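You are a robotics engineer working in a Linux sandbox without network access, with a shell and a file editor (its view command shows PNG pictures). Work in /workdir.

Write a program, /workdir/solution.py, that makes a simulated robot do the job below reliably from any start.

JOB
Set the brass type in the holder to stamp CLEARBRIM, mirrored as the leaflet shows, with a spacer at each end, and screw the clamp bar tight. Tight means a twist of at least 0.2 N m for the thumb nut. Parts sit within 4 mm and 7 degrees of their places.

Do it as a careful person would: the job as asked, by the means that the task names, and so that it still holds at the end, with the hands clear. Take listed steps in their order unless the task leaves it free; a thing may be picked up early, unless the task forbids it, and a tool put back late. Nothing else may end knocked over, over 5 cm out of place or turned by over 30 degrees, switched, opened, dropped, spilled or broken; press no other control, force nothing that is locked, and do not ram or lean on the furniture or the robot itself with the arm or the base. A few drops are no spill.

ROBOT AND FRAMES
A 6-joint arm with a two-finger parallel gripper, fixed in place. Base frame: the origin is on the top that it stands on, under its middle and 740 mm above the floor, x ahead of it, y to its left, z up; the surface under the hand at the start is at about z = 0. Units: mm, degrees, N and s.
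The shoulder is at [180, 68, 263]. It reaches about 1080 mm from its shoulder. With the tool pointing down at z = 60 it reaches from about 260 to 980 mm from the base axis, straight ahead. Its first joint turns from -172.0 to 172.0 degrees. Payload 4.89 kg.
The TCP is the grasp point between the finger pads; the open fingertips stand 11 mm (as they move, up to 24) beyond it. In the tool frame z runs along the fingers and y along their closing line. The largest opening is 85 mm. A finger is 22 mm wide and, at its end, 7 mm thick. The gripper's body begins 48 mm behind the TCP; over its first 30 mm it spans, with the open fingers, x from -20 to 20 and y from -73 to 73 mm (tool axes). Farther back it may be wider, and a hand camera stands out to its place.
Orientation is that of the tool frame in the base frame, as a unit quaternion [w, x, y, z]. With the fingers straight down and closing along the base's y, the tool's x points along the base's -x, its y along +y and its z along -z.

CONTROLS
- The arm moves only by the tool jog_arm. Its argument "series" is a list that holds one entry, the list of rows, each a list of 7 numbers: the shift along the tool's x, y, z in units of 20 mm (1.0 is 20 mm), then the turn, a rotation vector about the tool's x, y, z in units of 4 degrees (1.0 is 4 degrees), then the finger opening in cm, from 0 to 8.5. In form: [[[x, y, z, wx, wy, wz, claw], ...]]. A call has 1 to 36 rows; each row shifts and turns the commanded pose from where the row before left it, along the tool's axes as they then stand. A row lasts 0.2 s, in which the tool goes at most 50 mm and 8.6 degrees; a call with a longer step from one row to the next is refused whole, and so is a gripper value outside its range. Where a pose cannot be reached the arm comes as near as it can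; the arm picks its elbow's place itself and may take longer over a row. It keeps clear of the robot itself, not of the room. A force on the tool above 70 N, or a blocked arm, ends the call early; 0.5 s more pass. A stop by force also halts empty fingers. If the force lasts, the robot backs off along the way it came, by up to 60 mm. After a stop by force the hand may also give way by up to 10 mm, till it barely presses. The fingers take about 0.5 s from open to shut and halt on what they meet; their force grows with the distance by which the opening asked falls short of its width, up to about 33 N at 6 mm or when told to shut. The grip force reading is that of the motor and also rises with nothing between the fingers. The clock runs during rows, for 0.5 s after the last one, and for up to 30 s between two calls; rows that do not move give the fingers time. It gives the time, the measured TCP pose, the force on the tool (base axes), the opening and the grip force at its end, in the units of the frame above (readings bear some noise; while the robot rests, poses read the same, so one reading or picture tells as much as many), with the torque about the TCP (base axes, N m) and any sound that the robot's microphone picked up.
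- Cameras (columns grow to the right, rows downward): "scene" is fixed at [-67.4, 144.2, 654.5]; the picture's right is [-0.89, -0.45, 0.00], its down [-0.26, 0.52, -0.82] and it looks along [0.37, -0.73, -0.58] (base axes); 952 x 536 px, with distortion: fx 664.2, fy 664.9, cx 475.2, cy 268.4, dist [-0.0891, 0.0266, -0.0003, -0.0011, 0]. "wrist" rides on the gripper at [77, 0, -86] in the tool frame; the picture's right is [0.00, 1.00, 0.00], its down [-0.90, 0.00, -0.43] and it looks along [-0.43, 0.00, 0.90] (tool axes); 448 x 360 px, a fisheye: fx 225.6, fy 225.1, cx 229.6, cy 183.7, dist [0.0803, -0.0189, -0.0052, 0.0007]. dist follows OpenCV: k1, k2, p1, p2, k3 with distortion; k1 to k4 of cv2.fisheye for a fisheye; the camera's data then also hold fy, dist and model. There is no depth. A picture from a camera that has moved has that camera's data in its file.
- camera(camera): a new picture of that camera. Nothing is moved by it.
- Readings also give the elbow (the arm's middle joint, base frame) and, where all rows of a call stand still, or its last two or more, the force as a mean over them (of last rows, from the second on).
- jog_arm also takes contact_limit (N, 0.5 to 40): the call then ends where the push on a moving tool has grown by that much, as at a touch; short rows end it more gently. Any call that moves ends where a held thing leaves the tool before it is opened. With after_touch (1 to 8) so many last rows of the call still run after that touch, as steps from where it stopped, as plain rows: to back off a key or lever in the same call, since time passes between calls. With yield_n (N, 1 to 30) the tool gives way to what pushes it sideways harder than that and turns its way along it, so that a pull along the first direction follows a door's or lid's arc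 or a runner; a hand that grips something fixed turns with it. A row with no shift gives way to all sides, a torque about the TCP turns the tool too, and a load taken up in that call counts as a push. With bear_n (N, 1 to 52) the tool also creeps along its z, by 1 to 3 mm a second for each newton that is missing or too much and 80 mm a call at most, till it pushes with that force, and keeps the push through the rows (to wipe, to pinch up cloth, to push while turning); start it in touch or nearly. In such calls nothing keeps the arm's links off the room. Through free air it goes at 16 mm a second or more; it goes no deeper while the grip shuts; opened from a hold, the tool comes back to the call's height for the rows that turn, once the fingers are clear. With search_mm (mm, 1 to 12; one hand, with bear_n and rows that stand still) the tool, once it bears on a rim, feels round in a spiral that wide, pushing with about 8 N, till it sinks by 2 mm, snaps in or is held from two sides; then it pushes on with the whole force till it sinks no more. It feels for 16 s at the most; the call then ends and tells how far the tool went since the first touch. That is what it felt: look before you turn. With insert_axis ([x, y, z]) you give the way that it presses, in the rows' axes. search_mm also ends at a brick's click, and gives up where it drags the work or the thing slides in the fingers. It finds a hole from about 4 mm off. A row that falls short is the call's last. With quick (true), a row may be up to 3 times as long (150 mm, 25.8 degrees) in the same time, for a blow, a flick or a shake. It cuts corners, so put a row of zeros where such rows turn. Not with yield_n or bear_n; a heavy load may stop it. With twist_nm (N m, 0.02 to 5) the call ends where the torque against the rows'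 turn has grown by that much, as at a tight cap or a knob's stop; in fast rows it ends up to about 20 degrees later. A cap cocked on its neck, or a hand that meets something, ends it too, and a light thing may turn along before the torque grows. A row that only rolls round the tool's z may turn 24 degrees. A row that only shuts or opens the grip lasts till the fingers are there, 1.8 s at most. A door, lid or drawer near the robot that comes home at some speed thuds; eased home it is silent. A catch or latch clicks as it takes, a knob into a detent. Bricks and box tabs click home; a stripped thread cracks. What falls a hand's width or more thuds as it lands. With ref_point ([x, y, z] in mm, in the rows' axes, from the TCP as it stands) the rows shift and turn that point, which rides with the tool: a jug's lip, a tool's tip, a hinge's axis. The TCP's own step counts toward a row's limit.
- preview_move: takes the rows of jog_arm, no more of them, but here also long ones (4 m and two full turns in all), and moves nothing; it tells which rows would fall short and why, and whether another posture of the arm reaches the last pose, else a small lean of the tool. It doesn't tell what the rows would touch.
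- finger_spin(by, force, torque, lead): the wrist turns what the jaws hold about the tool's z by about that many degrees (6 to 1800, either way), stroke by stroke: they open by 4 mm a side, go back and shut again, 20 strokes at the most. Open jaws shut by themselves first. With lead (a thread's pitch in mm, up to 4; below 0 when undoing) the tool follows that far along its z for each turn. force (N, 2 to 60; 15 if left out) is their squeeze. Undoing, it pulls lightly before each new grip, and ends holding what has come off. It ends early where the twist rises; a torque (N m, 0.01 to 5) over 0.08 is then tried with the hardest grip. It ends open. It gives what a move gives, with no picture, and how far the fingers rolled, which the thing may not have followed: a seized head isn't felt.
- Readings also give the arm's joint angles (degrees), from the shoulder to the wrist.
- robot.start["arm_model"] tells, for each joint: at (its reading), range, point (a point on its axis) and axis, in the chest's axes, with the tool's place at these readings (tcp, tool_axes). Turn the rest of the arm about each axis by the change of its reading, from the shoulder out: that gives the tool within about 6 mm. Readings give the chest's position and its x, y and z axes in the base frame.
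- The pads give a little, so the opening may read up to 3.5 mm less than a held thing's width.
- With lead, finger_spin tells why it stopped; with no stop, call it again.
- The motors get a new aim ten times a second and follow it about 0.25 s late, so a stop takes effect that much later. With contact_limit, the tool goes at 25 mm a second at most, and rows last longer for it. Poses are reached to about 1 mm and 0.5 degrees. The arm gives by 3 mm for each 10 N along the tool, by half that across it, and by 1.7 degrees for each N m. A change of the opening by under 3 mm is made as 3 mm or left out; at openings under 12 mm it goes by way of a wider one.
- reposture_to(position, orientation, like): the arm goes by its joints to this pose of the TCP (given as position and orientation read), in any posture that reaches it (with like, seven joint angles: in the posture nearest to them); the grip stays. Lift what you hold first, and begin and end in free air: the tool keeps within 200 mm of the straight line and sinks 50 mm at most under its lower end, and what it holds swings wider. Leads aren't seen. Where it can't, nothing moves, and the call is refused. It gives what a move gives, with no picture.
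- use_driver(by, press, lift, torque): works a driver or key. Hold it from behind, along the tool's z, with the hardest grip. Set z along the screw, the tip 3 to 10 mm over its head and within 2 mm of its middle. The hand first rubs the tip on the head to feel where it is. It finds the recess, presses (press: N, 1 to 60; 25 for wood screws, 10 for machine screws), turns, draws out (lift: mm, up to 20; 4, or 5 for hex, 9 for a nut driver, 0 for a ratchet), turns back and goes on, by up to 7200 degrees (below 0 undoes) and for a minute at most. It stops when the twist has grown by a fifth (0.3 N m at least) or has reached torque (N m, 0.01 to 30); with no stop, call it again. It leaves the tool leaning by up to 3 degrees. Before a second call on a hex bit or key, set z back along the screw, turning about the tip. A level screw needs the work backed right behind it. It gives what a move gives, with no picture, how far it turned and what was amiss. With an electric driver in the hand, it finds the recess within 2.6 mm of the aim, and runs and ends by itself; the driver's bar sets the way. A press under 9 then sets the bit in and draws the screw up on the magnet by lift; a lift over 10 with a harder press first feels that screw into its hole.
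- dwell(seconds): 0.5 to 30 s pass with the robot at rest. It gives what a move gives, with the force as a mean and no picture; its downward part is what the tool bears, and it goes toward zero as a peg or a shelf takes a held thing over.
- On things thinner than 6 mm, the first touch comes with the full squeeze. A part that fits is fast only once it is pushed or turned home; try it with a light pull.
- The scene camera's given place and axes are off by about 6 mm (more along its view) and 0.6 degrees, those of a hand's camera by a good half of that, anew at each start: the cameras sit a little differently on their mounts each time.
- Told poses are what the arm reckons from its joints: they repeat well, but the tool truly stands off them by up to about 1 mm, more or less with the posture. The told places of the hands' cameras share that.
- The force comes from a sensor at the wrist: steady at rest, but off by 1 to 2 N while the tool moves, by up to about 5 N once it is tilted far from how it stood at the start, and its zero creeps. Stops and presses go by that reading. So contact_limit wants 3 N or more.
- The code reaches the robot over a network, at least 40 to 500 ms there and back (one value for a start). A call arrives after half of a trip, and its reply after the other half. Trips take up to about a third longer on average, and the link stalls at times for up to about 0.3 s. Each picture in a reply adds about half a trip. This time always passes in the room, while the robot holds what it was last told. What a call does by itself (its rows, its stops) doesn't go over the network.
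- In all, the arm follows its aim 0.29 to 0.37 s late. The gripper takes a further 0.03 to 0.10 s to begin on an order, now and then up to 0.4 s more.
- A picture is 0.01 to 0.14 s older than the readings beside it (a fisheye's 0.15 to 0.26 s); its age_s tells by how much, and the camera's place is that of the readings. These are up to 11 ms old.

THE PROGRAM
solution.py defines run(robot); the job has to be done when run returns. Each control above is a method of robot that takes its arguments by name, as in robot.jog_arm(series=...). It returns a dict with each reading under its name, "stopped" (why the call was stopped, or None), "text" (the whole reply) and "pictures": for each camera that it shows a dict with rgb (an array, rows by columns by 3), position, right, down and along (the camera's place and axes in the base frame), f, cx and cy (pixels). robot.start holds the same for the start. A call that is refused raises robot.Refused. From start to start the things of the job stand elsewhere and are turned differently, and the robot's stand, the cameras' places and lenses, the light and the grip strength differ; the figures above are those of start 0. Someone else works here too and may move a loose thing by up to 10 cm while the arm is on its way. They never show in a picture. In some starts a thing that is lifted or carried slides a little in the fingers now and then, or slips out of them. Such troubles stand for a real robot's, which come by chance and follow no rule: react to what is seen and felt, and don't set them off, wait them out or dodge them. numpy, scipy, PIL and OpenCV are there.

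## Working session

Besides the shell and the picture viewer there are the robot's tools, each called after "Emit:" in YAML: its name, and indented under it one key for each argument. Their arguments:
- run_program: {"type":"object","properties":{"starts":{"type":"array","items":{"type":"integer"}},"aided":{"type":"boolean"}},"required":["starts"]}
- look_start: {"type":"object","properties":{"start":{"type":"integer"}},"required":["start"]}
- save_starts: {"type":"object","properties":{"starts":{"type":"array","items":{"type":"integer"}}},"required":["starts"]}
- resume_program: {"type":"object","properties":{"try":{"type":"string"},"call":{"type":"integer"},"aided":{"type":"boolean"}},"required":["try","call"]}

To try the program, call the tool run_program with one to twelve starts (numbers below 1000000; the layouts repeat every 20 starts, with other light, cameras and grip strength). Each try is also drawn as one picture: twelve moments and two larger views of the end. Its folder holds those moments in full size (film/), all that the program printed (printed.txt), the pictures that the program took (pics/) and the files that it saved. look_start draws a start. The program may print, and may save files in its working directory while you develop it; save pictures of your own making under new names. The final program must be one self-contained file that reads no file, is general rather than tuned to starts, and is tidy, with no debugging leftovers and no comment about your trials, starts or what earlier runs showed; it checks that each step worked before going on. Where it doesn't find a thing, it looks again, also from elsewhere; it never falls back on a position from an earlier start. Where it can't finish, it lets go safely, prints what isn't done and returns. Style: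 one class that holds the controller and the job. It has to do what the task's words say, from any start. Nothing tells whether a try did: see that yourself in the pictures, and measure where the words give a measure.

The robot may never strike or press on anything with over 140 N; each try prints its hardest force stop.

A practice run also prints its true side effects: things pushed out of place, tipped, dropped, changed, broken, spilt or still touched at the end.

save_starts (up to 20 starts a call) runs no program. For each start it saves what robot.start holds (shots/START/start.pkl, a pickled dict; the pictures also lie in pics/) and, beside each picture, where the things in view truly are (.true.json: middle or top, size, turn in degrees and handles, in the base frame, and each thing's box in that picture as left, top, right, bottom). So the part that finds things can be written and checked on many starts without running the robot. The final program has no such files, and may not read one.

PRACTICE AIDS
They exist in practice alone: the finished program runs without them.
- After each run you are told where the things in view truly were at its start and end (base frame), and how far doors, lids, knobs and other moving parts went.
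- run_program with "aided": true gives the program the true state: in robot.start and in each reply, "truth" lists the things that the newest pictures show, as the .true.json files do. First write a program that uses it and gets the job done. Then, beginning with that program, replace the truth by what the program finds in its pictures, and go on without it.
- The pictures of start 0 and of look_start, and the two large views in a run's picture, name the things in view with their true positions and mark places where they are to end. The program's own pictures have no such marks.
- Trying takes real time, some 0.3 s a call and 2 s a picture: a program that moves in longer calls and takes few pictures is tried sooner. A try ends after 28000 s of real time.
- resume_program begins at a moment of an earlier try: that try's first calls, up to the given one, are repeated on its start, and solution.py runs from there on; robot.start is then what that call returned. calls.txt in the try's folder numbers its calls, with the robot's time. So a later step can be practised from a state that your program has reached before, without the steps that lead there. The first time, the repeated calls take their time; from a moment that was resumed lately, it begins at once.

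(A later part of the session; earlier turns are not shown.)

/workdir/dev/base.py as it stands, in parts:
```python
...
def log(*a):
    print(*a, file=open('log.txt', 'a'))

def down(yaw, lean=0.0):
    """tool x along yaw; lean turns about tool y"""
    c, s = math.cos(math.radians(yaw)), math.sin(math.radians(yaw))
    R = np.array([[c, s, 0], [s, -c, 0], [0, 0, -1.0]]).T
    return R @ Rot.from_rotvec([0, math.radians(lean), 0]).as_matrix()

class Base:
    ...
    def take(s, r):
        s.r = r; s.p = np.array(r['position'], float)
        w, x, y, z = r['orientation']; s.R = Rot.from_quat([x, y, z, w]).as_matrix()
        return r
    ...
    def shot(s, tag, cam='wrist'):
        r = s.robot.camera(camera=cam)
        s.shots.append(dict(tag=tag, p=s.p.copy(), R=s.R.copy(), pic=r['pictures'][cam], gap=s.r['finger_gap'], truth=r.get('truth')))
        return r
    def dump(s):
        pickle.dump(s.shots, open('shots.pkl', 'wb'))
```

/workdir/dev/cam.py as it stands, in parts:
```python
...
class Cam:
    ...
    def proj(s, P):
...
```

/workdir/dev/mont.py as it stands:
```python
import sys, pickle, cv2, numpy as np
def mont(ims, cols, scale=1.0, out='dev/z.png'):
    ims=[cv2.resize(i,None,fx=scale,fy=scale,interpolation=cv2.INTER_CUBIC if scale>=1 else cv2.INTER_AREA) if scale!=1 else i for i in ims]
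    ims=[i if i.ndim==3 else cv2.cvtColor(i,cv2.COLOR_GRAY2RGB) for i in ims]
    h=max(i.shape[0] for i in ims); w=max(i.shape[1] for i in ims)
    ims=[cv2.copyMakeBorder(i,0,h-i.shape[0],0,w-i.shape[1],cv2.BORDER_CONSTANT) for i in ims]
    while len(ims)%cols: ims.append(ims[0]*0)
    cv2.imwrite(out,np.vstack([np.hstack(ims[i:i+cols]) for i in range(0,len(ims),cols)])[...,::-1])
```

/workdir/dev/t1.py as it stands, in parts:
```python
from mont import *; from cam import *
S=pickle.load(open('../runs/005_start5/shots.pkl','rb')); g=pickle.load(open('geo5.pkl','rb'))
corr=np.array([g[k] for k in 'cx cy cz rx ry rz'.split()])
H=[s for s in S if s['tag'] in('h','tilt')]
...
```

View /workdir/dev/z.png

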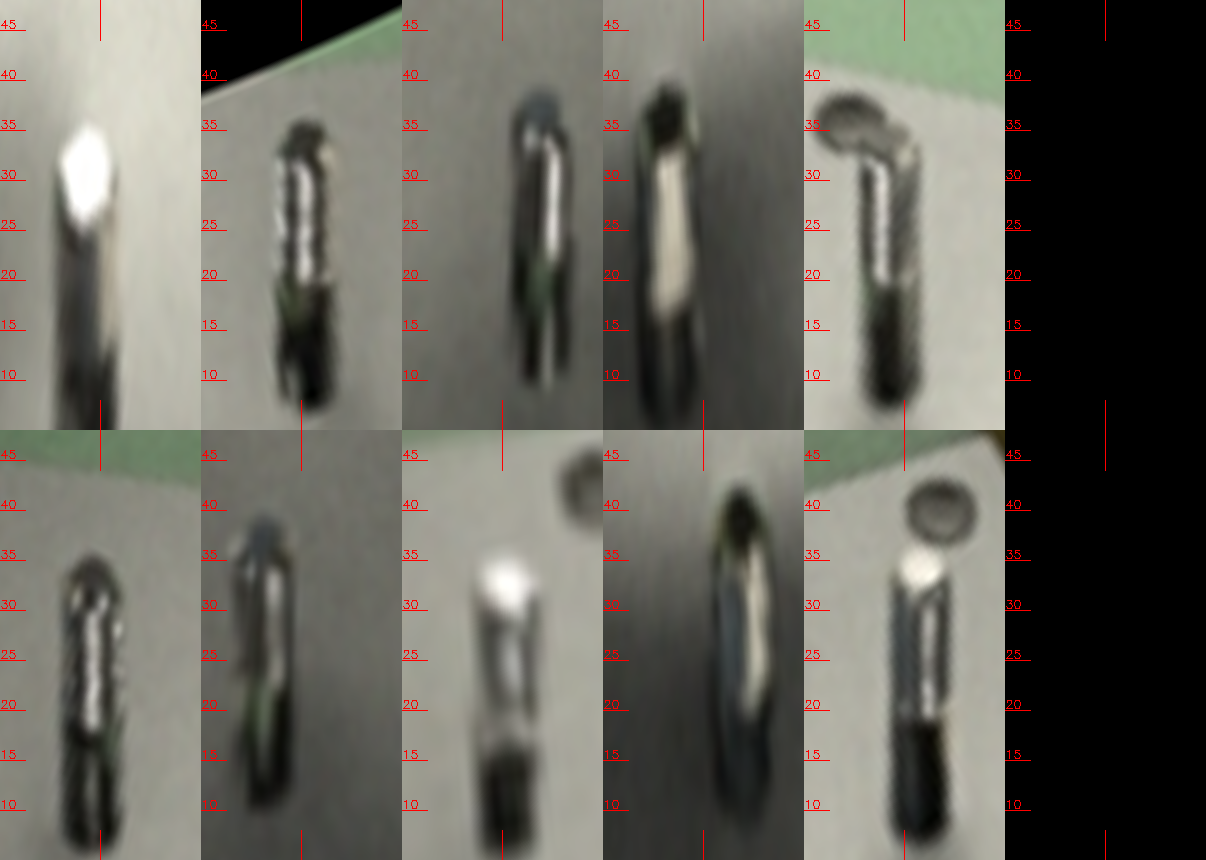

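View /workdir/dev/z2.png

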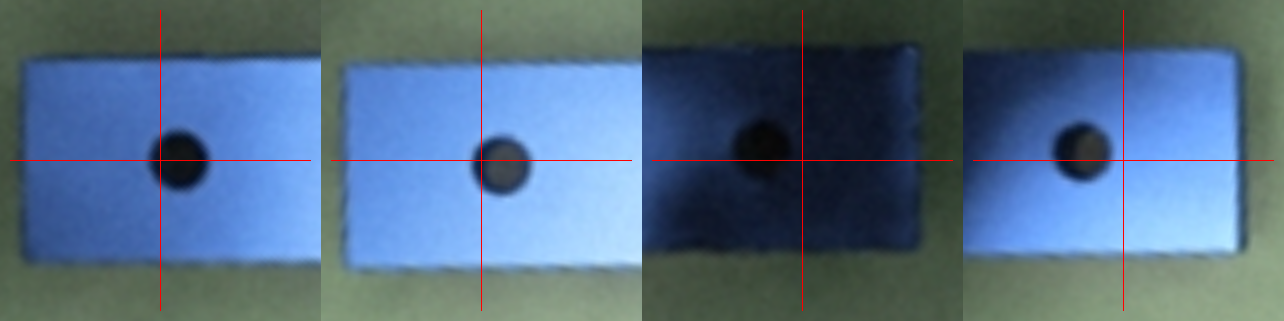

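```bash
cd /workdir; cat >> dev/base.py <<'EOF'

class Arm(Base):
    def __init__(s, robot):
        super().__init__(robot); s.cp, s.cR = s.p.copy(), s.R.copy()
    def go(s, p, R=None, claw=None, step=40, turn=7.5, tag='', still=0, **kw):
        if claw is not None: s.claw = claw
        R = s.cR if R is None else R; p = np.array(p, float)
        rows = s.rows(p, R, step, turn, p0=s.cp, R0=s.cR) + [[0, 0, 0, 0, 0, 0, s.claw / 10]] * still
        while rows:
            r = s.take(s.robot.jog_arm(series=[rows[:36]], **kw)); rows = rows[36:]
            if r['stopped']: break
        e = np.degrees(Rot.from_matrix(R.T @ s.R).as_rotvec())
        far = np.linalg.norm(p - s.cp) > 30
        s.cp, s.cR = p, R
        if r['stopped'] or 'bear_n' in kw: s.cp, s.cR = s.p.copy(), s.R.copy()
        elif far: s.cp = p + .4 * (s.p - p); s.cR = R @ Rot.from_rotvec(np.radians(e) * .4).as_matrix()
        log(tag, 'go', np.round(p, 1), 'at', s.p, 'err', np.round(s.p - p, 2), np.round(e, 2), 'F', r['ft_force'], 'T', r['torque'], 'gap', r['finger_gap'], r['gripper_force'], r['stopped'], 't', r['time'])
        return r
    def grip(s, claw, tag=''):
        return s.go(s.cp, claw=claw, tag=tag)
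    def dwell(s, tag=''):
        r = s.take(s.robot.dwell(seconds=0.6)); log(tag, 'dwell', s.p, r['ft_force'], r['torque'], r['finger_gap']); return r
EOF
cat dev/base.py > solution.py; cat >> solution.py <<'EOF'
def H(x, y, z): return np.array([601 - x, -232.6 - y, z])
def run(robot):
    b = Arm(robot)
    b.go([520, -30, 100], down(180), claw=21)
    def touch(p, z1, tag):
        b.go([p[0], p[1], 70]); b.go(p); b.dwell()
        r = b.go([p[0], p[1], z1], step=1, contact_limit=4, tag='TOUCH ' + tag); b.dwell('TOUCH')
        b.go(b.cp + [0, 0, 3], tag='up3'); b.go([p[0], p[1], 70])
        return r
    for gap in (0, 20, 28, 36):
        b.grip(gap); r = touch([420, -10, 30], 15, 'table %d' % gap)
    log(r['text'])
    b.grip(0)
    touch(H(0, -20, 42), 27, 'plate'); touch(H(0, 9, 44), 27, 'floor'); touch(H(0, 27, 55), 40, 'wall'); touch(H(-128.7, -15, 64), 45, 'stud')
    # bar
    b.go([595, 25, 70], down(130), claw=36); b.go([595, 25, 28]); b.dwell(); b.shot('bar'); b.grip(0); b.shot('bar'); b.go([595, 25, 70]); b.dwell('BAR'); b.shot('bar')
    b.go([595, 25, 20], step=2, contact_limit=5); b.grip(36); b.go([595, 25, 70])
    for c, yaw, z in (((624, -159), 194, 36.5), ((348, -113), 205, 36.5), ((374, -274), 180, 27)):
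        b.go([*c, 70], down(yaw), claw=34); b.go([*c, z + 16]); b.shot('t'); b.go([*c, z]); b.dwell(); b.grip(0); b.shot('t'); b.go([*c, 70]); b.dwell('HELD'); b.shot('t')
        b.go([*c, z - 5], step=2, contact_limit=5); b.grip(34); b.go([*c, 70])
    b.dump()
EOF
```

```text
(no output)
```

Emit:
run_program:
  starts: [5]

```text
start 5: the program ran to its end; ended at 175 s after 113 calls; force stops 0; side effects: none; picture: runs/006_start5/film.png
truly, at the start (base frame, mm): end spacer middle [760.0, -327.0, 10.0], turned 177.0 degrees; letter c type middle [457.0, -90.0, 12.0], turned -107.0 degrees; letter l type middle [779.0, -60.0, 12.0], turned 159.0 degrees; letter e type middle [837.0, -227.0, 12.0], turned -13.0 degrees; letter a type middle [845.0, -324.0, 12.0], turned -58.0 degrees; letter r type middle [506.0, -139.0, 12.0], turned -169.0 degrees; letter b type middle [624.0, -159.0, 12.0], turned -166.0 degrees; letter r type middle [422.0, -174.0, 12.0], turned 154.0 degrees; letter i type middle [738.0, -163.0, 12.0], turned 5.0 degrees; letter m type middle [569.0, -175.0, 12.0], turned -173.0 degrees; end spacer middle [348.0, -113.0, 10.0], turned -155.0 degrees; clamp bar middle [595.0, 25.0, 6.0], turned 130.0 degrees; thumb nut middle [374.0, -274.0, 7.0], turned -80.0 degrees; thumb nut middle [900.0, -186.0, 7.0], turned 40.0 degrees; letter t type middle [375.0, -195.0, 12.0], turned -180.0 degrees; letter p type middle [687.0, -135.0, 12.0], turned 176.0 degrees
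truly, at the end (base frame, mm): end spacer middle [760.0, -327.0, 10.0], turned 177.0 degrees; letter c type middle [457.0, -90.0, 12.0], turned -107.0 degrees; letter l type middle [779.0, -60.0, 12.0], turned 159.0 degrees; letter e type middle [837.0, -227.0, 12.0], turned -13.0 degrees; letter a type middle [845.0, -324.0, 12.0], turned -58.0 degrees; letter r type middle [506.0, -139.0, 12.0], turned -169.0 degrees; letter b type middle [607.0, -73.0, 12.0], turned -166.0 degrees; letter r type middle [422.0, -174.0, 12.0], turned 154.0 degrees; letter i type middle [738.0, -163.0, 12.0], turned 5.0 degrees; letter m type middle [569.0, -175.0, 12.0], turned -173.0 degrees; end spacer middle [348.0, -113.0, 10.0], turned -155.0 degrees; clamp bar middle [595.0, 25.0, 6.0], turned 130.0 degrees; thumb nut middle [374.0, -274.0, 7.0], turned -80.0 degrees; thumb nut middle [900.0, -186.0, 7.0], turned 40.0 degrees; letter t type middle [375.0, -195.0, 12.0], turned -180.0 degrees; proof card middle [370.0, -459.0, 72.0], turned -180.0 degrees
```

```bash
cd /workdir; d=$(ls -d runs/*/ | tail -1); grep -E "TOUCH|up3" $d/log.txt | cut -c1-260 | sed 's/  */ /g' | head -24; grep -B2 -A2 -E "BAR|HELD" $d/log.txt | cut -c1-220| sed 's/  */ /g'; cd dev; python3 -c "
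from mont import *
S=pickle.load(open('../$d/shots.pkl','rb'))
mont([s['pic']['rgb'][:,74:384] for s in S],6,1,'z.png')"
```

```text
TOUCH table 0 go [420. -10. 15.] at [420. -9.5 23.7] err [0. 0.5 8.7] [ 0.02 -0.03 0.05] F [0.3, -0.3, 0.9] T [0.03, 0.0, 0.01] gap 0.0 32.4 stopped in row 11: the force on the tool changed by as much as was asked; the commanded pose now lies on the row'
TOUCH dwell [420. -9.5 23.7] [0.1, -0.4, 0.9] [0.05, 0.02, 0.01] 0.0
up3 go [420. -9.5 26.7] at [420.1 -9.4 26.9] err [0.1 0.1 0.2] [0. 0. 0.] F [-0.2, -0.2, 0.0] T [0.04, -0.02, 0.0] gap 0.0 33.5 None t 13.8
TOUCH table 20 go [420. -10. 15.] at [419.8 -10.2 24. ] err [-0.2 -0.2 9. ] [ 0. -0.02 0.05] F [-0.4, -0.1, 0.6] T [0.01, -0.01, 0.01] gap 20.0 0.0 stopped in row 8: the force on the tool changed by as much as was asked; the commanded pose now lies on th
TOUCH dwell [419.8 -10.2 24. ] [0.2, -0.1, 0.8] [0.01, 0.07, 0.01] 20.0
up3 go [419.8 -10.2 27. ] at [420. -10.3 27.1] err [ 0.2 -0.1 0.1] [-0. -0.11 0. ] F [-0.1, 0.2, -0.2] T [-0.03, -0.02, 0.0] gap 20.0 0.0 None t 25.9
TOUCH table 28 go [420. -10. 15.] at [420.2 -9.5 23.5] err [0.2 0.5 8.5] [ 0. -0.02 0.05] F [-0.1, -0.1, 0.8] T [0.01, -0.04, 0.02] gap 28.0 0.0 stopped in row 10: the force on the tool changed by as much as was asked; the commanded pose now lies on the 
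TOUCH dwell [420.2 -9.5 23.5] [-0.1, 0.1, 0.6] [0.0, -0.01, 0.02] 28.0
up3 go [420.2 -9.5 26.5] at [420. -9.4 26.7] err [-0.2 0.1 0.2] [-0. -0.11 0. ] F [-0.2, 0.0, 0.1] T [-0.01, -0.03, -0.01] gap 28.0 0.0 None t 38.4
TOUCH table 36 go [420. -10. 15.] at [419.5 -10.4 22.9] err [-0.5 -0.4 7.9] [0. 0.03 0.05] F [-0.6, 0.1, 0.7] T [-0.01, -0.07, 0.0] gap 36.0 0.1 stopped in row 10: the force on the tool changed by as much as was asked; the commanded pose now lies on the r
TOUCH dwell [419.4 -10.3 22.9] [0.1, 0.1, 0.8] [-0.01, 0.0, 0.01] 36.0
up3 go [419.5 -10.4 25.9] at [419.5 -10.2 25.7] err [ 0. 0.2 -0.2] [-0. -0.11 0. ] F [-0.3, -0.1, 0.2] T [0.01, -0.03, 0.0] gap 36.0 0.1 None t 50.6
TOUCH plate go [ 601. -212.6 27. ] at [ 600.7 -213. 37.6] err [-0.3 -0.4 10.6] [ 0.05 -0.02 -0.04] F [-0.2, -0.2, 1.3] T [0.02, -0.04, 0.0] gap 0.0 32.6 stopped in row 7: the force on the tool changed by as much as was asked; the commanded pose now lies 
TOUCH dwell [ 600.7 -213. 37.6] [-0.2, -0.4, 0.7] [0.05, -0.03, 0.0] 0.0
up3 go [ 600.7 -213. 40.6] at [ 600.7 -213. 40.8] err [0. 0. 0.2] [0. 0. 0.] F [-0.4, 0.0, -0.1] T [0.0, -0.05, 0.0] gap 0.0 32.6 None t 63.5
TOUCH floor go [ 601. -241.6 27. ] at [ 601.4 -241.3 44.5] err [ 0.4 0.3 17.5] [0. 0. 0.] F [-0.3, -0.1, 1.0] T [-0.01, -0.04, 0.0] gap 0.0 33.0 stopped in row 3: the force on the tool changed by as much as was asked; the commanded pose now lies on the r
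TOUCH dwell [ 601.4 -241.3 44.5] [-0.3, 0.2, 0.4] [-0.02, -0.02, 0.0] 0.0
up3 go [ 601.4 -241.3 47.5] at [ 601.1 -241.1 47.6] err [-0.3 0.2 0.1] [0. 0. 0.] F [-0.6, 0.2, -0.2] T [-0.03, -0.09, -0.01] gap 0.0 32.2 None t 73.0
TOUCH wall go [ 601. -259.6 40. ] at [ 600. -260. 50.6] err [-1. -0.4 10.6] [0. 0. 0.] F [-0.2, -0.1, 1.2] T [-0.01, -0.07, 0.01] gap 0.0 32.9 stopped in row 8: the force on the tool changed by as much as was asked; the commanded pose now lies on the r
TOUCH dwell [ 599.9 -260. 50.6] [-0.3, 0.2, 0.8] [-0.01, -0.06, 0.01] 0.0
up3 go [ 600. -260. 53.6] at [ 600.4 -260.1 53.2] err [ 0.4 -0.1 -0.4] [0. 0. 0.] F [-0.7, 0.2, 0.3] T [-0.02, -0.08, -0.02] gap 0.0 33.0 None t 83.4
TOUCH stud go [ 729.7 -217.6 45. ] at [ 730.6 -217.5 61.5] err [ 0.9 0.1 16.5] [ 0. -0.05 0. ] F [-0.5, 0.0, 1.0] T [0.0, -0.07, 0.0] gap 0.0 33.1 stopped in row 5: the force on the tool changed by as much as was asked; the commanded pose now lies on 
TOUCH dwell [ 730.6 -217.5 61.5] [-0.7, -0.1, 0.6] [0.01, -0.07, 0.01] 0.0
up3 go [ 730.6 -217.5 64.5] at [ 730.5 -217.6 64.8] err [-0.1 -0.1 0.3] [0. 0. 0.] F [-0.8, -0.3, 0.0] T [0.05, -0.11, -0.01] gap 0.0 32.6 None t 93.6
 go [594.8 25.1 28.2] at [594.2 25.3 28.5] err [-0.6 0.18 0.3 ] [-0.01 0.07 0.09] F [-1.4, -0.2, 0.3] T [-0.09, -0.09, 0.01] gap 26.0 40.8 None t 101.9
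 go [595. 25. 70.] at [595.1 25.2 70. ] err [0.1 0.2 0. ] [-0.01 0.07 0.09] F [-0.4, 0.2, -2.4] T [-0.04, -0.06, -0.01] gap 26.0 40.7 None t 103.9
BAR dwell [595.2 25.2 69.9] [-0.4, 0.3, -2.5] [-0.04, -0.05, -0.01] 26.0
 go [595. 25. 20.] at [595.2 25.2 28.6] err [0.2 0.2 8.6] [-0.01 0.04 0.05] F [-0.6, 0.1, -1.7] T [-0.09, -0.11, 0.01] gap 26.0 40.8 stopped in row 25: the force on the tool changed by as much as was asked; the com
 go [595.2 25.2 28.6] at [595.3 25.2 28.7] err [0.1 0. 0.1] [0. 0. 0.] F [-0.7, 0.0, 0.1] T [0.01, -0.1, 0.01] gap 36.4 0.0 None t 113.2
--
 go [ 624. -159. 36.5] at [ 624.1 -158.9 35.9] err [ 0.1 0.1 -0.6] [-0.05 -0.01 -0.15] F [-0.6, 0.1, 0.2] T [-0.01, -0.09, 0.01] gap 0.0 32.9 None t 123.2
 go [ 624. -159. 70.] at [ 624.3 -159. 69.4] err [ 0.3 0. -0.6] [-0.05 -0.01 -0.15] F [-0.9, -0.2, 0.0] T [0.03, -0.13, -0.02] gap 0.0 33.3 None t 125.0
HELD dwell [ 624.6 -159.1 69.6] [-0.8, -0.3, -0.2] [0.04, -0.12, -0.02] 0.0
 go [ 624. -159. 31.5] at [ 625.1 -159. 32. ] err [1.1 0. 0.5] [-0.03 -0. -0.09] F [-0.7, -0.2, 0.2] T [0.01, -0.09, 0.01] gap 0.0 32.9 None t 131.8
 go [ 624.4 -159. 31.7] at [ 624.5 -158.8 31.8] err [0.06 0.2 0.1 ] [-0.02 -0. -0.05] F [-0.8, -0.2, 0.2] T [0.02, -0.12, 0.0] gap 34.0 0.0 None t 133.2
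--
 go [ 348. -113. 36.5] at [ 348. -113.2 37.1] err [ 0. -0.2 0.6] [-0.15 0.13 0.03] F [-0.7, 0.2, 0.4] T [-0.04, -0.1, 0.01] gap 21.1 40.8 None t 142.9
 go [ 348. -113. 70.] at [ 347.5 -113.1 71. ] err [-0.5 -0.1 1. ] [-0.15 0.13 0.03] F [-0.3, 0.1, -0.7] T [-0.01, -0.04, 0.0] gap 21.1 41.3 None t 144.8
HELD dwell [ 347.6 -113.2 71.1] [-0.4, -0.1, -0.5] [0.0, -0.06, 0.0] 21.1
 go [ 348. -113. 31.5] at [ 348. -113.3 37.3] err [ 0. -0.3 5.8] [-0.09 0.08 0.02] F [-0.8, 0.4, 0.0] T [-0.05, -0.11, 0.0] gap 21.1 40.9 stopped in row 20: the force on the tool changed by as much as was aske
 go [ 348. -113.3 37.3] at [ 348. -113.4 37.2] err [ 0. -0.1 -0.1] [0. 0. 0.] F [-0.6, 0.0, 0.0] T [0.0, -0.09, 0.01] gap 34.0 0.1 None t 153.0
--
 go [ 374. -274. 27.] at [ 374.3 -274.1 26.9] err [ 0.3 -0.1 -0.1] [-0.14 0.14 -0.05] F [-0.8, 0.0, 0.6] T [-0.02, -0.11, 0.0] gap 25.6 40.8 None t 162.0
 go [ 374. -274. 70.] at [ 373.9 -273.8 69.8] err [-0.1 0.2 -0.2] [-0.02 0.02 -0.05] F [-0.6, 0.1, -0.2] T [-0.02, -0.07, -0.02] gap 25.6 40.4 None t 163.9
HELD dwell [ 374. -273.8 69.8] [-0.6, 0.3, -0.2] [-0.04, -0.08, -0.02] 25.6
 go [ 374. -274. 22.] at [ 374.2 -274. 26.9] err [0.2 0. 4.9] [-0.01 -0.1 -0.03] F [-0.5, -0.3, 0.9] T [0.04, -0.09, 0.01] gap 25.6 40.3 stopped in row 24: the force on the tool changed by as much as was asked; th
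 go [ 374.2 -274. 26.9] at [ 374.2 -274. 26.8] err [ 0. 0. -0.1] [-0. 0.11 0. ] F [-0.9, -0.1, 0.3] T [0.01, -0.12, 0.01] gap 34.4 0.0 None t 173.0
```

View /workdir/dev/z.png

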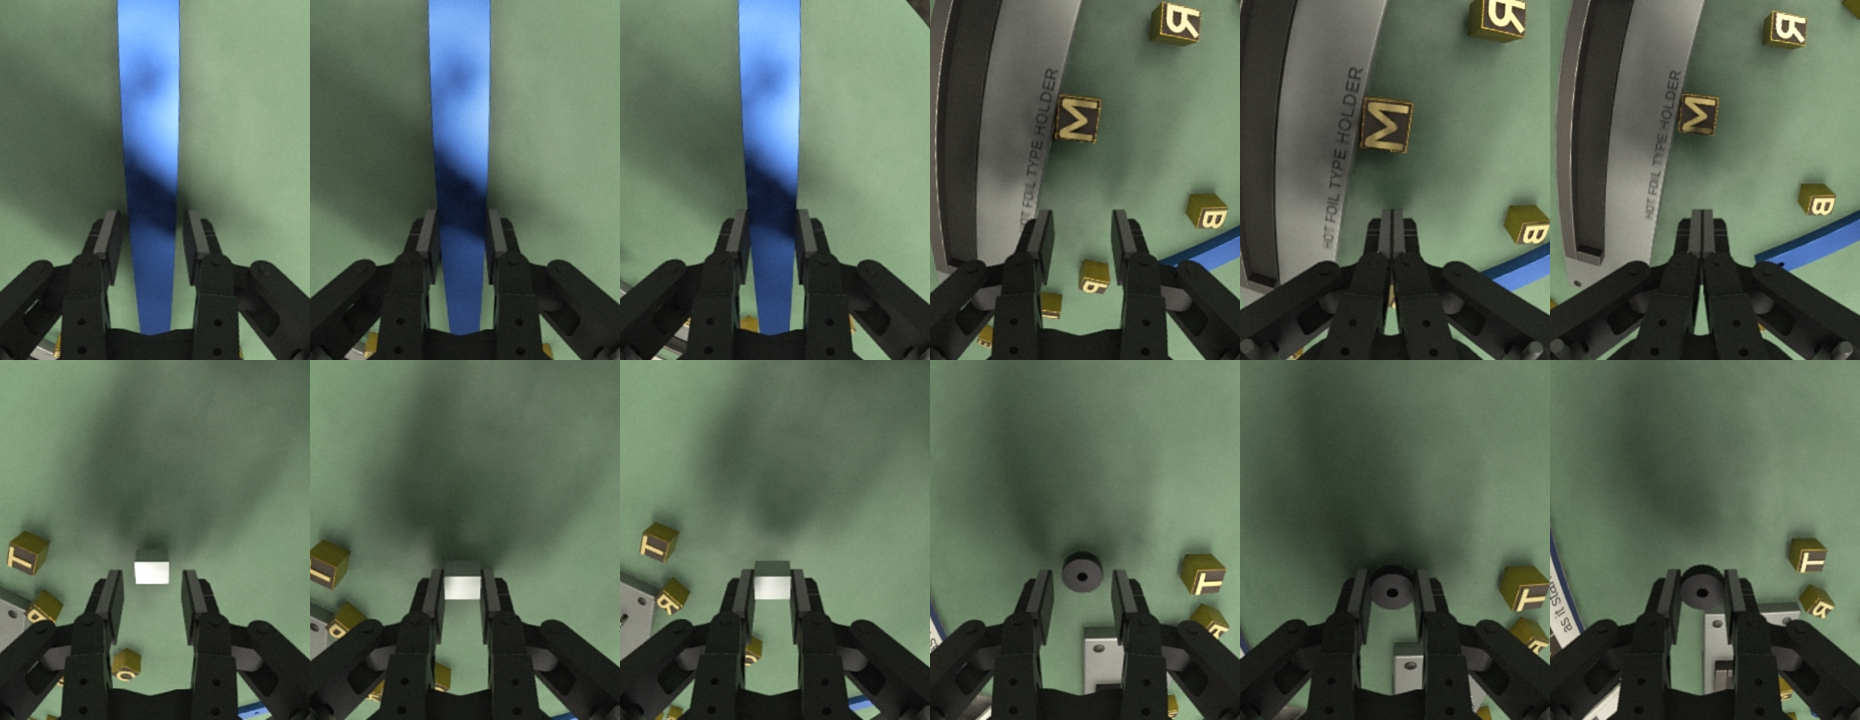

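```bash
cd /workdir; grep -A3 "^time:" runs/006_start5/log.txt | head -3; grep -m1 "stopped in" runs/006_start5/log.txt | sed 's/.*stopped in/stopped in/'
```

```text
time: 47.9
position: [419.5, -10.4, 22.9]
orientation: [0.001, 0.0, 1.0, -0.001]
stopped in row 11: the force on the tool changed by as much as was asked; the commanded pose now lies on the row's line, as far along as the tool got t 11.0
```

```bash
cd /workdir; grep -B2 -E "^TOUCH (floor|stud|plate)" runs/006_start5/log.txt | cut -c1-150 | sed 's/  */ /g'; cd dev; cat > t2.py <<'EOF'
from mont import *; from cam import *
S=pickle.load(open('../runs/005_start5/shots.pkl','rb')); g=pickle.load(open('geo5.pkl','rb'))
corr=np.array([g[k] for k in 'cx cy cz rx ry rz'.split()])
H=[s for s in S if s['tag'] in('h','tilt')]
R=Rot.from_euler('z',g['yaw'],degrees=True).as_matrix(); O=np.array([g['X'],g['Y'],0])
ims=[]
def vert(c,x0,y,res=0.1):
    X,Z=np.meshgrid(x0+np.arange(-300,301)*res,np.arange(420,-20,-1)*res)
    uv=c.proj(O+np.stack([X,X*0+y,Z],-1)@R.T).astype(np.float32)
    im=cv2.remap(c.rgb,uv[...,0],uv[...,1],cv2.INTER_CUBIC); im=(255*(im/255.)**.6).astype(np.uint8)
    for z in range(0,42,5): cv2.line(im,(0,420-z*10),(25,420-z*10),(255,0,0)); cv2.putText(im,str(z),(0,418-z*10),0,.4,(255,0,0))
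    return im
ims=[vert(Cam(H[10]['pic'],corr),-110,-1.7),vert(Cam(H[11]['pic'],corr),110,-1.7),vert(Cam(H[11]['pic'],corr),150,-41.6)]
mont(ims,3,1,'z.png')
EOF
python3 t2.py
```

```text
 go [ 601. -212.6 42. ] at [ 600.7 -212.8 41.4] err [-0.3 -0.2 -0.6] [ 0.05 -0.02 -0.04] F [-0.3, 0.1, 0.7] T [-0.01, -0.05, -0.01] gap 0.0 33.0 
 dwell [ 600.7 -212.8 41.4] [-0.4, 0.1, 0.5] [0.0, -0.05, 0.01] 0.0
TOUCH plate go [ 601. -212.6 27. ] at [ 600.7 -213. 37.6] err [-0.3 -0.4 10.6] [ 0.05 -0.02 -0.04] F [-0.2, -0.2, 1.3] T [0.02, -0.04, 0.0] gap 
--
 go [ 601. -241.6 44. ] at [ 601.4 -241.3 44.5] err [0.4 0.3 0.5] [0. 0. 0.] F [-1.1, 0.7, 3.0] T [-0.02, 0.0, -0.01] gap 0.0 32.3 None t 67.2
 dwell [ 601.4 -241.3 44.5] [-0.3, 0.0, 2.2] [0.01, -0.01, -0.01] 0.0
TOUCH floor go [ 601. -241.6 27. ] at [ 601.4 -241.3 44.5] err [ 0.4 0.3 17.5] [0. 0. 0.] F [-0.3, -0.1, 1.0] T [-0.01, -0.04, 0.0] gap 0.0 33.0
--
 go [ 729.7 -217.6 64. ] at [ 730.4 -217.6 64.1] err [0.7 0. 0.1] [ 0. -0.05 0. ] F [-0.6, 0.3, 0.2] T [-0.04, -0.07, 0.02] gap 0.0 32.3 None
 dwell [ 730.4 -217.6 64.2] [-0.5, 0.1, 0.1] [0.0, -0.07, 0.0] 0.0
TOUCH stud go [ 729.7 -217.6 45. ] at [ 730.6 -217.5 61.5] err [ 0.9 0.1 16.5] [ 0. -0.05 0. ] F [-0.5, 0.0, 1.0] T [0.0, -0.07, 0.0] gap 0.0
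```

View /workdir/dev/z.png

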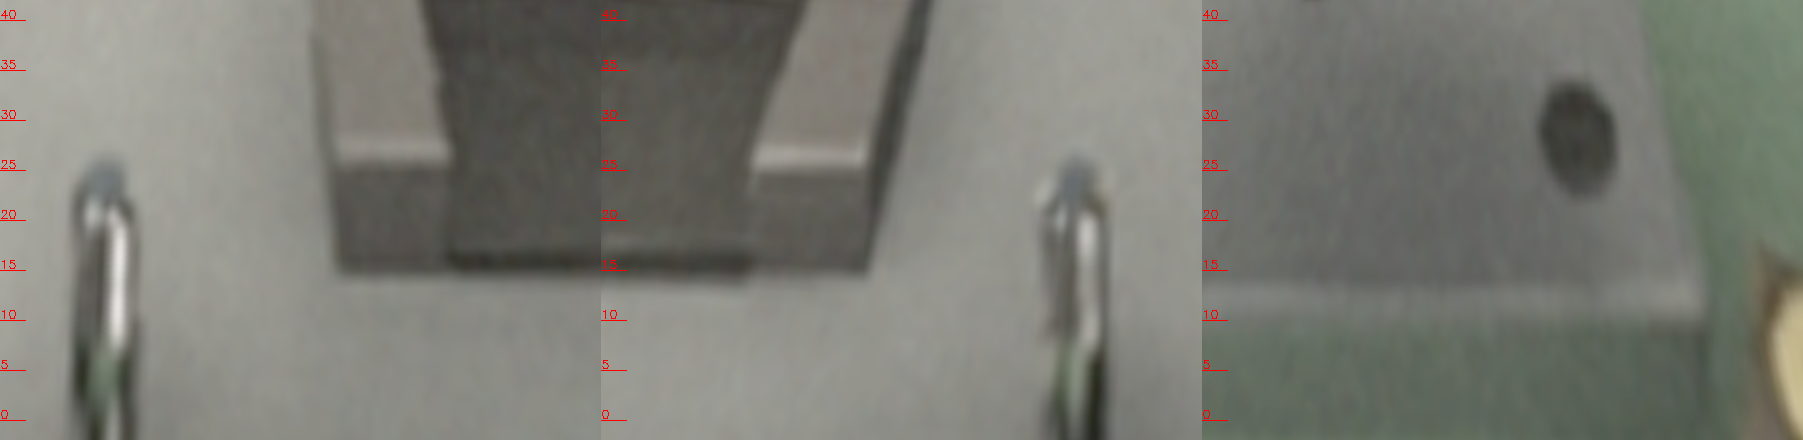

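```bash
cd /workdir; cat dev/base.py > solution.py; cat >> solution.py <<'EOF'
def H(x, y, z): return np.array([601 - x, -232.6 - y, z])
def run(robot):
    b = Arm(robot)
    b.go([520, -30, 100], down(180), claw=0)
    def touch(p, z1, tag):
        b.go([p[0], p[1], 70]); b.go(p)
        r = b.go([p[0], p[1], z1], step=1, contact_limit=4, tag='TOUCH ' + tag)
        b.go([p[0], p[1], 70])
    for y in (0, 5, 12): touch(H(0, y, 52), 30, 'floor %d' % y)
    touch(H(60, 5, 52), 30, 'floor x60')
    b.go(H(0, 0, 70), down(90)); touch(H(0, 7, 52), 30, 'floor turned')
    b.go(H(0, 0, 70), down(180))
    # spacer
    b.go([348, -113, 70], down(205), claw=30); b.go([348, -113, 36.5]); b.grip(0); b.go([348, -113, 75])
    b.go(H(85, 8.5, 75), down(180)); b.go(H(85, 8.5, 58)); b.shot('s'); b.go(H(85, 8.5, 45), step=1, contact_limit=4, tag='TOUCH spacer')
    b.go(b.cp + [0, 0, .5]); b.go(b.cp + [0, -5, 0], step=.5, contact_limit=3, tag='TOUCH back'); b.go(b.cp + [0, .3, 0]); b.go(b.cp + [-5, 0, 0], step=.5, contact_limit=3, tag='TOUCH end')
    b.shot('s'); b.grip(27); b.go(b.cp + [0, 0, 25]); b.shot('s')
    # bar
    a = math.radians(130.3); d = np.array([math.cos(a), math.sin(a), 0]); c = np.array([595.5, 23.8, 0]) + 38 * d
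    b.go(c + [0, 0, 70], down(130.3), claw=36); b.go(c + [0, 0, 30]); b.grip(0); b.go(c + [0, 0, 80]); b.dwell('BAR'); b.shot('bar')
    b.go(H(38, -14.8, 80), down(180.05)); b.go(H(38, -14.8, 71)); b.shot('bar')
    b.go(H(38, -14.8, 58), step=1, contact_limit=5, tag='TOUCH bar'); b.shot('bar')
    r = b.grip(32, 'REL'); log(r['text']); b.go(b.cp + [0, 0, 25]); b.shot('bar')
    b.grip(0); touch(H(0, -16, 66), 40, 'bartop')
    # nut
    b.go([374, -274, 70], down(180), claw=34); b.go([374, -274, 27]); b.grip(0); b.go([374, -274, 75])
    b.go(H(128.7, -14.8, 75)); b.go(H(128.7, -14.8, 68)); b.shot('n'); b.go(H(128.7, -14.8, 50), step=1, contact_limit=4, tag='TOUCH nut'); b.shot('n')
    for k in range(3):
        r = b.take(robot.finger_spin(by=1800, force=15, torque=0.35, lead=1.0)); log('SPIN', r['text']); b.shot('n')
        if r['stopped']: break
    b.cp, b.cR = b.p.copy(), b.R.copy(); b.claw = r['finger_gap']; b.go(b.cp + [0, 0, 30]); b.shot('n')
    b.dump()
EOF
```

```text
(no output)
```

Emit:
run_program:
  starts: [5]

```text
start 5: the program ran to its end; ended at 138 s after 71 calls; force stops 0; side effects: none; picture: runs/007_start5/film.png
truly, at the start (base frame, mm): end spacer middle [760.0, -327.0, 10.0], turned 177.0 degrees; letter c type middle [457.0, -90.0, 12.0], turned -107.0 degrees; letter l type middle [779.0, -60.0, 12.0], turned 159.0 degrees; letter e type middle [837.0, -227.0, 12.0], turned -13.0 degrees; letter a type middle [845.0, -324.0, 12.0], turned -58.0 degrees; letter r type middle [506.0, -139.0, 12.0], turned -169.0 degrees; letter b type middle [624.0, -159.0, 12.0], turned -166.0 degrees; letter r type middle [422.0, -174.0, 12.0], turned 154.0 degrees; letter i type middle [738.0, -163.0, 12.0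], turned 5.0 degrees; letter m type middle [569.0, -175.0, 12.0], turned -173.0 degrees; end spacer middle [348.0, -113.0, 10.0], turned -155.0 degrees; clamp bar middle [595.0, 25.0, 6.0], turned 130.0 degrees; thumb nut middle [374.0, -274.0, 7.0], turned -80.0 degrees; thumb nut middle [900.0, -186.0, 7.0], turned 40.0 degrees; letter t type middle [375.0, -195.0, 12.0], turned -180.0 degrees; letter p type middle [687.0, -135.0, 12.0], turned 176.0 degrees
truly, at the end (base frame, mm): end spacer middle [760.0, -327.0, 10.0], turned 177.0 degrees; letter c type middle [457.0, -90.0, 12.0], turned -107.0 degrees; letter l type middle [779.0, -60.0, 12.0], turned 159.0 degrees; letter e type middle [837.0, -227.0, 12.0], turned -13.0 degrees; letter a type middle [845.0, -324.0, 12.0], turned -58.0 degrees; letter r type middle [506.0, -139.0, 12.0], turned -169.0 degrees; letter b type middle [624.0, -159.0, 12.0], turned -166.0 degrees; letter r type middle [422.0, -174.0, 12.0], turned 154.0 degrees; letter i type middle [738.0, -163.0, 12.0], turned 5.0 degrees; letter m type middle [569.0, -175.0, 12.0], turned -173.0 degrees; end spacer middle [511.0, -247.0, 37.0], turned -180.0 degrees; clamp bar middle [600.0, -216.0, 20.0], turned -180.0 degrees; thumb nut middle [462.0, -252.0, 21.0], turned -142.0 degrees; thumb nut middle [900.0, -186.0, 7.0], turned 40.0 degrees; letter t type middle [375.0, -195.0, 12.0], turned -180.0 degrees; letter p type middle [687.0, -135.0, 12.0], turned 176.0 degrees
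```

```bash
cd /workdir; d=$(ls -d runs/*/ | tail -1); grep -E "TOUCH|BAR" $d/log.txt | sed 's/  */ /g; s/err.*F /F /; s/: the force.*//' ; sed -n '/^REL/,$p' $d/log.txt | grep -vE "^ go|^TOUCH|chest|elbow|joint a" | cut -c1-400; cd dev; python3 -c "
from mont import *
S=pickle.load(open('../$d/shots.pkl','rb'))
mont([s['pic']['rgb'][:300,74:384] for s in S],6,1,'z.png')"
```

```text
TOUCH floor 0 go [ 601. -232.6 30. ] at [ 600.8 -233. 41.7] F [0.0, -0.4, 0.8] T [0.04, -0.04, 0.0] gap 0.0 31.5 stopped in row 14
TOUCH floor 5 go [ 601. -237.6 30. ] at [ 600.8 -237.5 41.6] F [0.2, -0.3, 1.4] T [0.01, 0.02, 0.02] gap 0.0 31.9 stopped in row 14
TOUCH floor 12 go [ 601. -244.6 30. ] at [ 601.9 -244.4 45. ] F [-0.3, 0.4, 0.7] T [-0.04, -0.02, 0.01] gap 0.0 31.8 stopped in row 10
TOUCH floor x60 go [ 541. -237.6 30. ] at [ 541.1 -237.7 41.7] F [-0.1, 0.1, 0.6] T [-0.02, -0.02, 0.0] gap 0.0 31.4 stopped in row 14
TOUCH floor turned go [ 601. -239.6 30. ] at [ 601.1 -239.8 41.5] F [-0.2, 0.3, 0.8] T [-0.03, -0.03, 0.0] gap 0.0 31.6 stopped in row 14
TOUCH spacer go [ 516. -241.1 45. ] at [ 516.2 -241.3 62.8] F [-0.4, 0.0, 1.8] T [-0.02, -0.11, 0.01] gap 21.1 40.7 stopped in row 3
TOUCH back go [ 516.2 -246.3 63.3] at [ 515.5 -246.3 63.1] F [-0.5, 0.2, 0.3] T [0.01, -0.07, 0.0] gap 21.1 40.5 None t 62.9
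TOUCH end go [ 511.2 -246. 63.3] at [ 510.8 -246.1 63.6] F [0.1, 0.5, 0.9] T [0.0, -0.01, 0.0] gap 21.1 40.4 None t 67.2
BAR dwell [570. 52.7 79.7] [-0.8, 0.0, -2.6] [0.07, -0.05, -0.01] 26.0
TOUCH bar go [ 563. -217.8 58. ] at [ 562.9 -217.5 65.4] F [-0.7, -0.1, -2.2] T [0.03, -0.03, 0.0] gap 26.0 40.3 stopped in row 9
TOUCH bartop go [ 601. -216.6 40. ] at [ 601.4 -217.1 49.5] F [-0.8, -0.1, 0.7] T [0.02, -0.09, 0.0] gap 0.0 33.0 stopped in row 20
TOUCH nut go [ 472.3 -217.8 50. ] at [ 472.1 -217.4 64.8] F [-0.4, -0.4, 0.5] T [0.02, -0.09, 0.01] gap 25.6 41.1 stopped in row 6
REL go [ 562.9 -217.5   65.4] at [ 563.1 -217.4   65.4] err [0.2 0.1 0. ] [-0.12  0.46 -0.46] F [-0.6, 0.0, 0.1] T [-0.01, -0.06, 0.01] gap 32.3 0.1 None t 89.2
time: 89.2
position: [563.1, -217.4, 65.4]
orientation: [0.002, -0.001, 1.0, 0.001]
ft_force: [-0.6, 0.0, 0.1]
mean force: [-0.68, 0.09, -0.07]
torque: [-0.01, -0.06, 0.01]
finger_gap: 32.3
gripper_force: 0.1
joints allow a turn about the tool's z of: [210.0, -130.0]
SPIN time: 135.3
position: [472.4, -217.9, 61.7]
orientation: [0.0, 0.175, 0.985, -0.001]
ft_force: [-0.7, -0.1, 0.9]
mean force: [-0.82, 0.05, 0.84]
torque: [0.02, -0.03, 0.0]
finger_gap: 0.0
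gripper_force: 32.9
fingers rolled: 200.0
strokes: 2
stopped: the grip shut on nothing
```

View /workdir/dev/z.png

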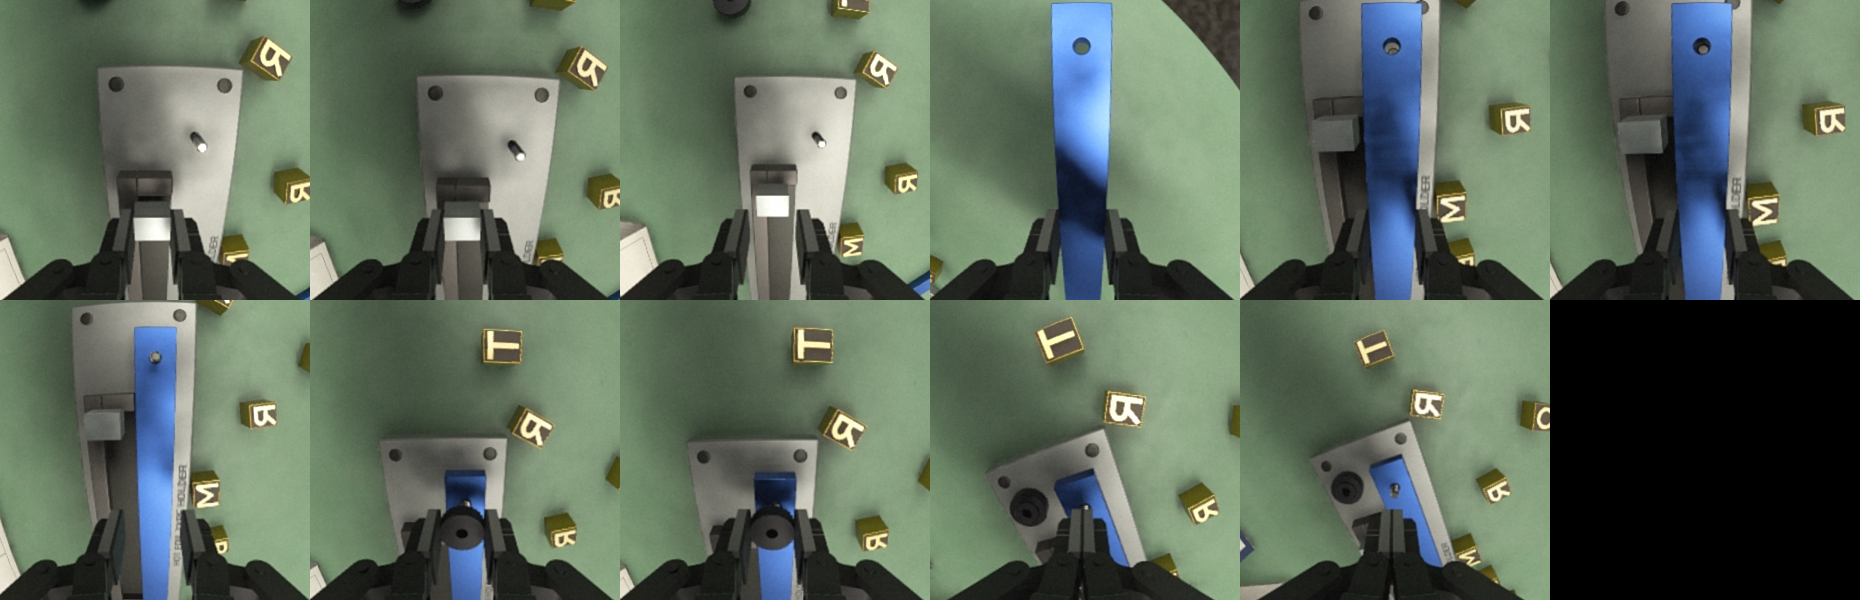

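```bash
cd /workdir; cat dev/base.py > solution.py; cat >> solution.py <<'EOF'
def H(x, y, z): return np.array([601 - x, -232.6 - y, z])
def run(robot):
    b = Arm(robot)
    b.go([520, -30, 100], down(180), claw=0)
    def side(p, d, tag):
        b.go([*b.cp[:2], 72]); b.go(H(p[0], p[1], 72)); b.go(H(*p))
        r = b.go(H(p[0] + d[0] * 9, p[1] + d[1] * 9, p[2]), step=.6, contact_limit=3)
        r = b.dwell()
        log('SIDE', tag, d, np.round([601 - b.p[0], -232.6 - b.p[1], b.p[2]], 1), r['ft_force'])
        b.go(H(*p))
    for yaw in (180, 0):
        b.go(H(0, 0, 75), down(90)); b.go(H(0, 0, 75), down(yaw))
        side((70, 8, 47), (0, 1), 'wall'); side((-70, 8, 47), (0, 1), 'wall')
        side((80, 3, 47), (1, 0), 'end'); side((-80, 3, 47), (-1, 0), 'end')
        for sx in (-1, 1):
            side((sx * 128.7, -30, 57.5), (0, 1), 'stud'); side((sx * 128.7, -2, 57.5), (0, -1), 'stud')
            side((sx * 128.7 - 18, -16, 57.5), (1, 0), 'stud'); side((sx * 128.7 + 18, -16, 57.5), (-1, 0), 'stud')
        b.go([*b.cp[:2], 72])
    b.dump()
EOF
```

```text
(no output)
```

Emit:
run_program:
  starts: [5]

```text
start 5: the program ran to its end; ended at 254 s after 151 calls; force stops 0; side effects: none; picture: runs/008_start5/film.png
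truly, at the start (base frame, mm): end spacer middle [760.0, -327.0, 10.0], turned 177.0 degrees; letter c type middle [457.0, -90.0, 12.0], turned -107.0 degrees; letter l type middle [779.0, -60.0, 12.0], turned 159.0 degrees; letter e type middle [837.0, -227.0, 12.0], turned -13.0 degrees; letter a type middle [845.0, -324.0, 12.0], turned -58.0 degrees; letter r type middle [506.0, -139.0, 12.0], turned -169.0 degrees; letter b type middle [624.0, -159.0, 12.0], turned -166.0 degrees; letter r type middle [422.0, -174.0, 12.0], turned 154.0 degrees; letter i type middle [738.0, -163.0, 12.0], turned 5.0 degrees; letter m type middle [569.0, -175.0, 12.0], turned -173.0 degrees; end spacer middle [348.0, -113.0, 10.0], turned -155.0 degrees; clamp bar middle [595.0, 25.0, 6.0], turned 130.0 degrees; thumb nut middle [374.0, -274.0, 7.0], turned -80.0 degrees; thumb nut middle [900.0, -186.0, 7.0], turned 40.0 degrees; letter t type middle [375.0, -195.0, 12.0], turned -180.0 degrees; letter p type middle [687.0, -135.0, 12.0], turned 176.0 degrees
truly, at the end (base frame, mm): end spacer middle [760.0, -327.0, 10.0], turned 177.0 degrees; letter c type middle [457.0, -90.0, 12.0], turned -107.0 degrees; letter l type middle [779.0, -60.0, 12.0], turned 159.0 degrees; letter e type middle [837.0, -227.0, 12.0], turned -13.0 degrees; letter a type middle [845.0, -324.0, 12.0], turned -58.0 degrees; letter r type middle [506.0, -139.0, 12.0], turned -169.0 degrees; letter b type middle [624.0, -159.0, 12.0], turned -166.0 degrees; letter r type middle [422.0, -174.0, 12.0], turned 154.0 degrees; letter i type middle [738.0, -163.0, 12.0], turned 5.0 degrees; letter m type middle [569.0, -175.0, 12.0], turned -173.0 degrees; end spacer middle [348.0, -113.0, 10.0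], turned -155.0 degrees; clamp bar middle [595.0, 25.0, 6.0], turned 130.0 degrees; thumb nut middle [374.0, -274.0, 7.0], turned -80.0 degrees; thumb nut middle [900.0, -186.0, 7.0], turned 40.0 degrees; letter t type middle [375.0, -195.0, 12.0], turned -180.0 degrees; proof card middle [370.0, -459.0, 72.0], turned -180.0 degrees
```

```bash
cd /workdir; d=$(ls -d runs/*/ | tail -1); grep -E "SIDE" $d/log.txt; grep -c stopped $d/log.txt
```

```text
SIDE wall (0, 1) [69.9 12.2 47.1] [-0.3, 0.7, 0.4]
SIDE wall (0, 1) [-69.9  12.2  47.2] [0.2, 0.2, 0.3]
SIDE end (1, 0) [84.4  2.7 46.9] [0.3, -0.4, -0.1]
SIDE end (-1, 0) [-82.8   2.6  46.6] [-0.8, -0.3, 0.1]
SIDE stud (0, 1) [-128.5  -25.5   57.6] [-0.4, 0.6, 0.6]
SIDE stud (0, -1) [-128.6   -7.9   57.9] [-0.4, -0.6, 0.5]
SIDE stud (1, 0) [-141.7  -15.7   57.6] [0.0, -0.1, 0.1]
SIDE stud (-1, 0) [-114.   -16.    57.3] [-1.3, 0.2, -0.2]
SIDE stud (0, 1) [128.9 -25.6  57.1] [-0.5, 0.7, 0.0]
SIDE stud (0, -1) [127.9  -7.8  57.9] [-0.7, -0.7, 0.6]
SIDE stud (1, 0) [116.1 -16.2  57.1] [-0.5, -0.3, 0.1]
SIDE stud (-1, 0) [143.5 -15.6  57.1] [-1.1, -0.2, 0.0]
SIDE wall (0, 1) [69.9 12.1 47. ] [-0.6, 0.6, 0.1]
SIDE wall (0, 1) [-70.3  12.   47.9] [-1.0, 0.6, 0.2]
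SIDE end (1, 0) [84.5  2.5 46.5] [-0.4, 0.4, 0.1]
SIDE end (-1, 0) [-82.8   3.5  46.6] [-1.0, 0.2, 0.6]
SIDE stud (0, 1) [-128.5  -25.8   57.9] [-1.0, 1.0, 0.3]
SIDE stud (0, -1) [-128.8   -8.    57.4] [-0.8, 0.0, 0.1]
SIDE stud (1, 0) [-141.8  -16.2   57.9] [-0.6, 0.0, 0.3]
SIDE stud (-1, 0) [-114.   -16.1   57.4] [-1.4, 0.5, 0.6]
SIDE stud (0, 1) [128.3 -25.8  57.2] [-0.8, 1.1, 1.0]
SIDE stud (0, -1) [129.1  -7.8  57.4] [-1.5, 0.1, 0.2]
SIDE stud (1, 0) [115.9 -16.2  57.7] [-1.1, 0.2, 0.4]
SIDE stud (-1, 0) [143.4 -16.2  57.5] [-1.4, 0.5, 0.3]
24
```

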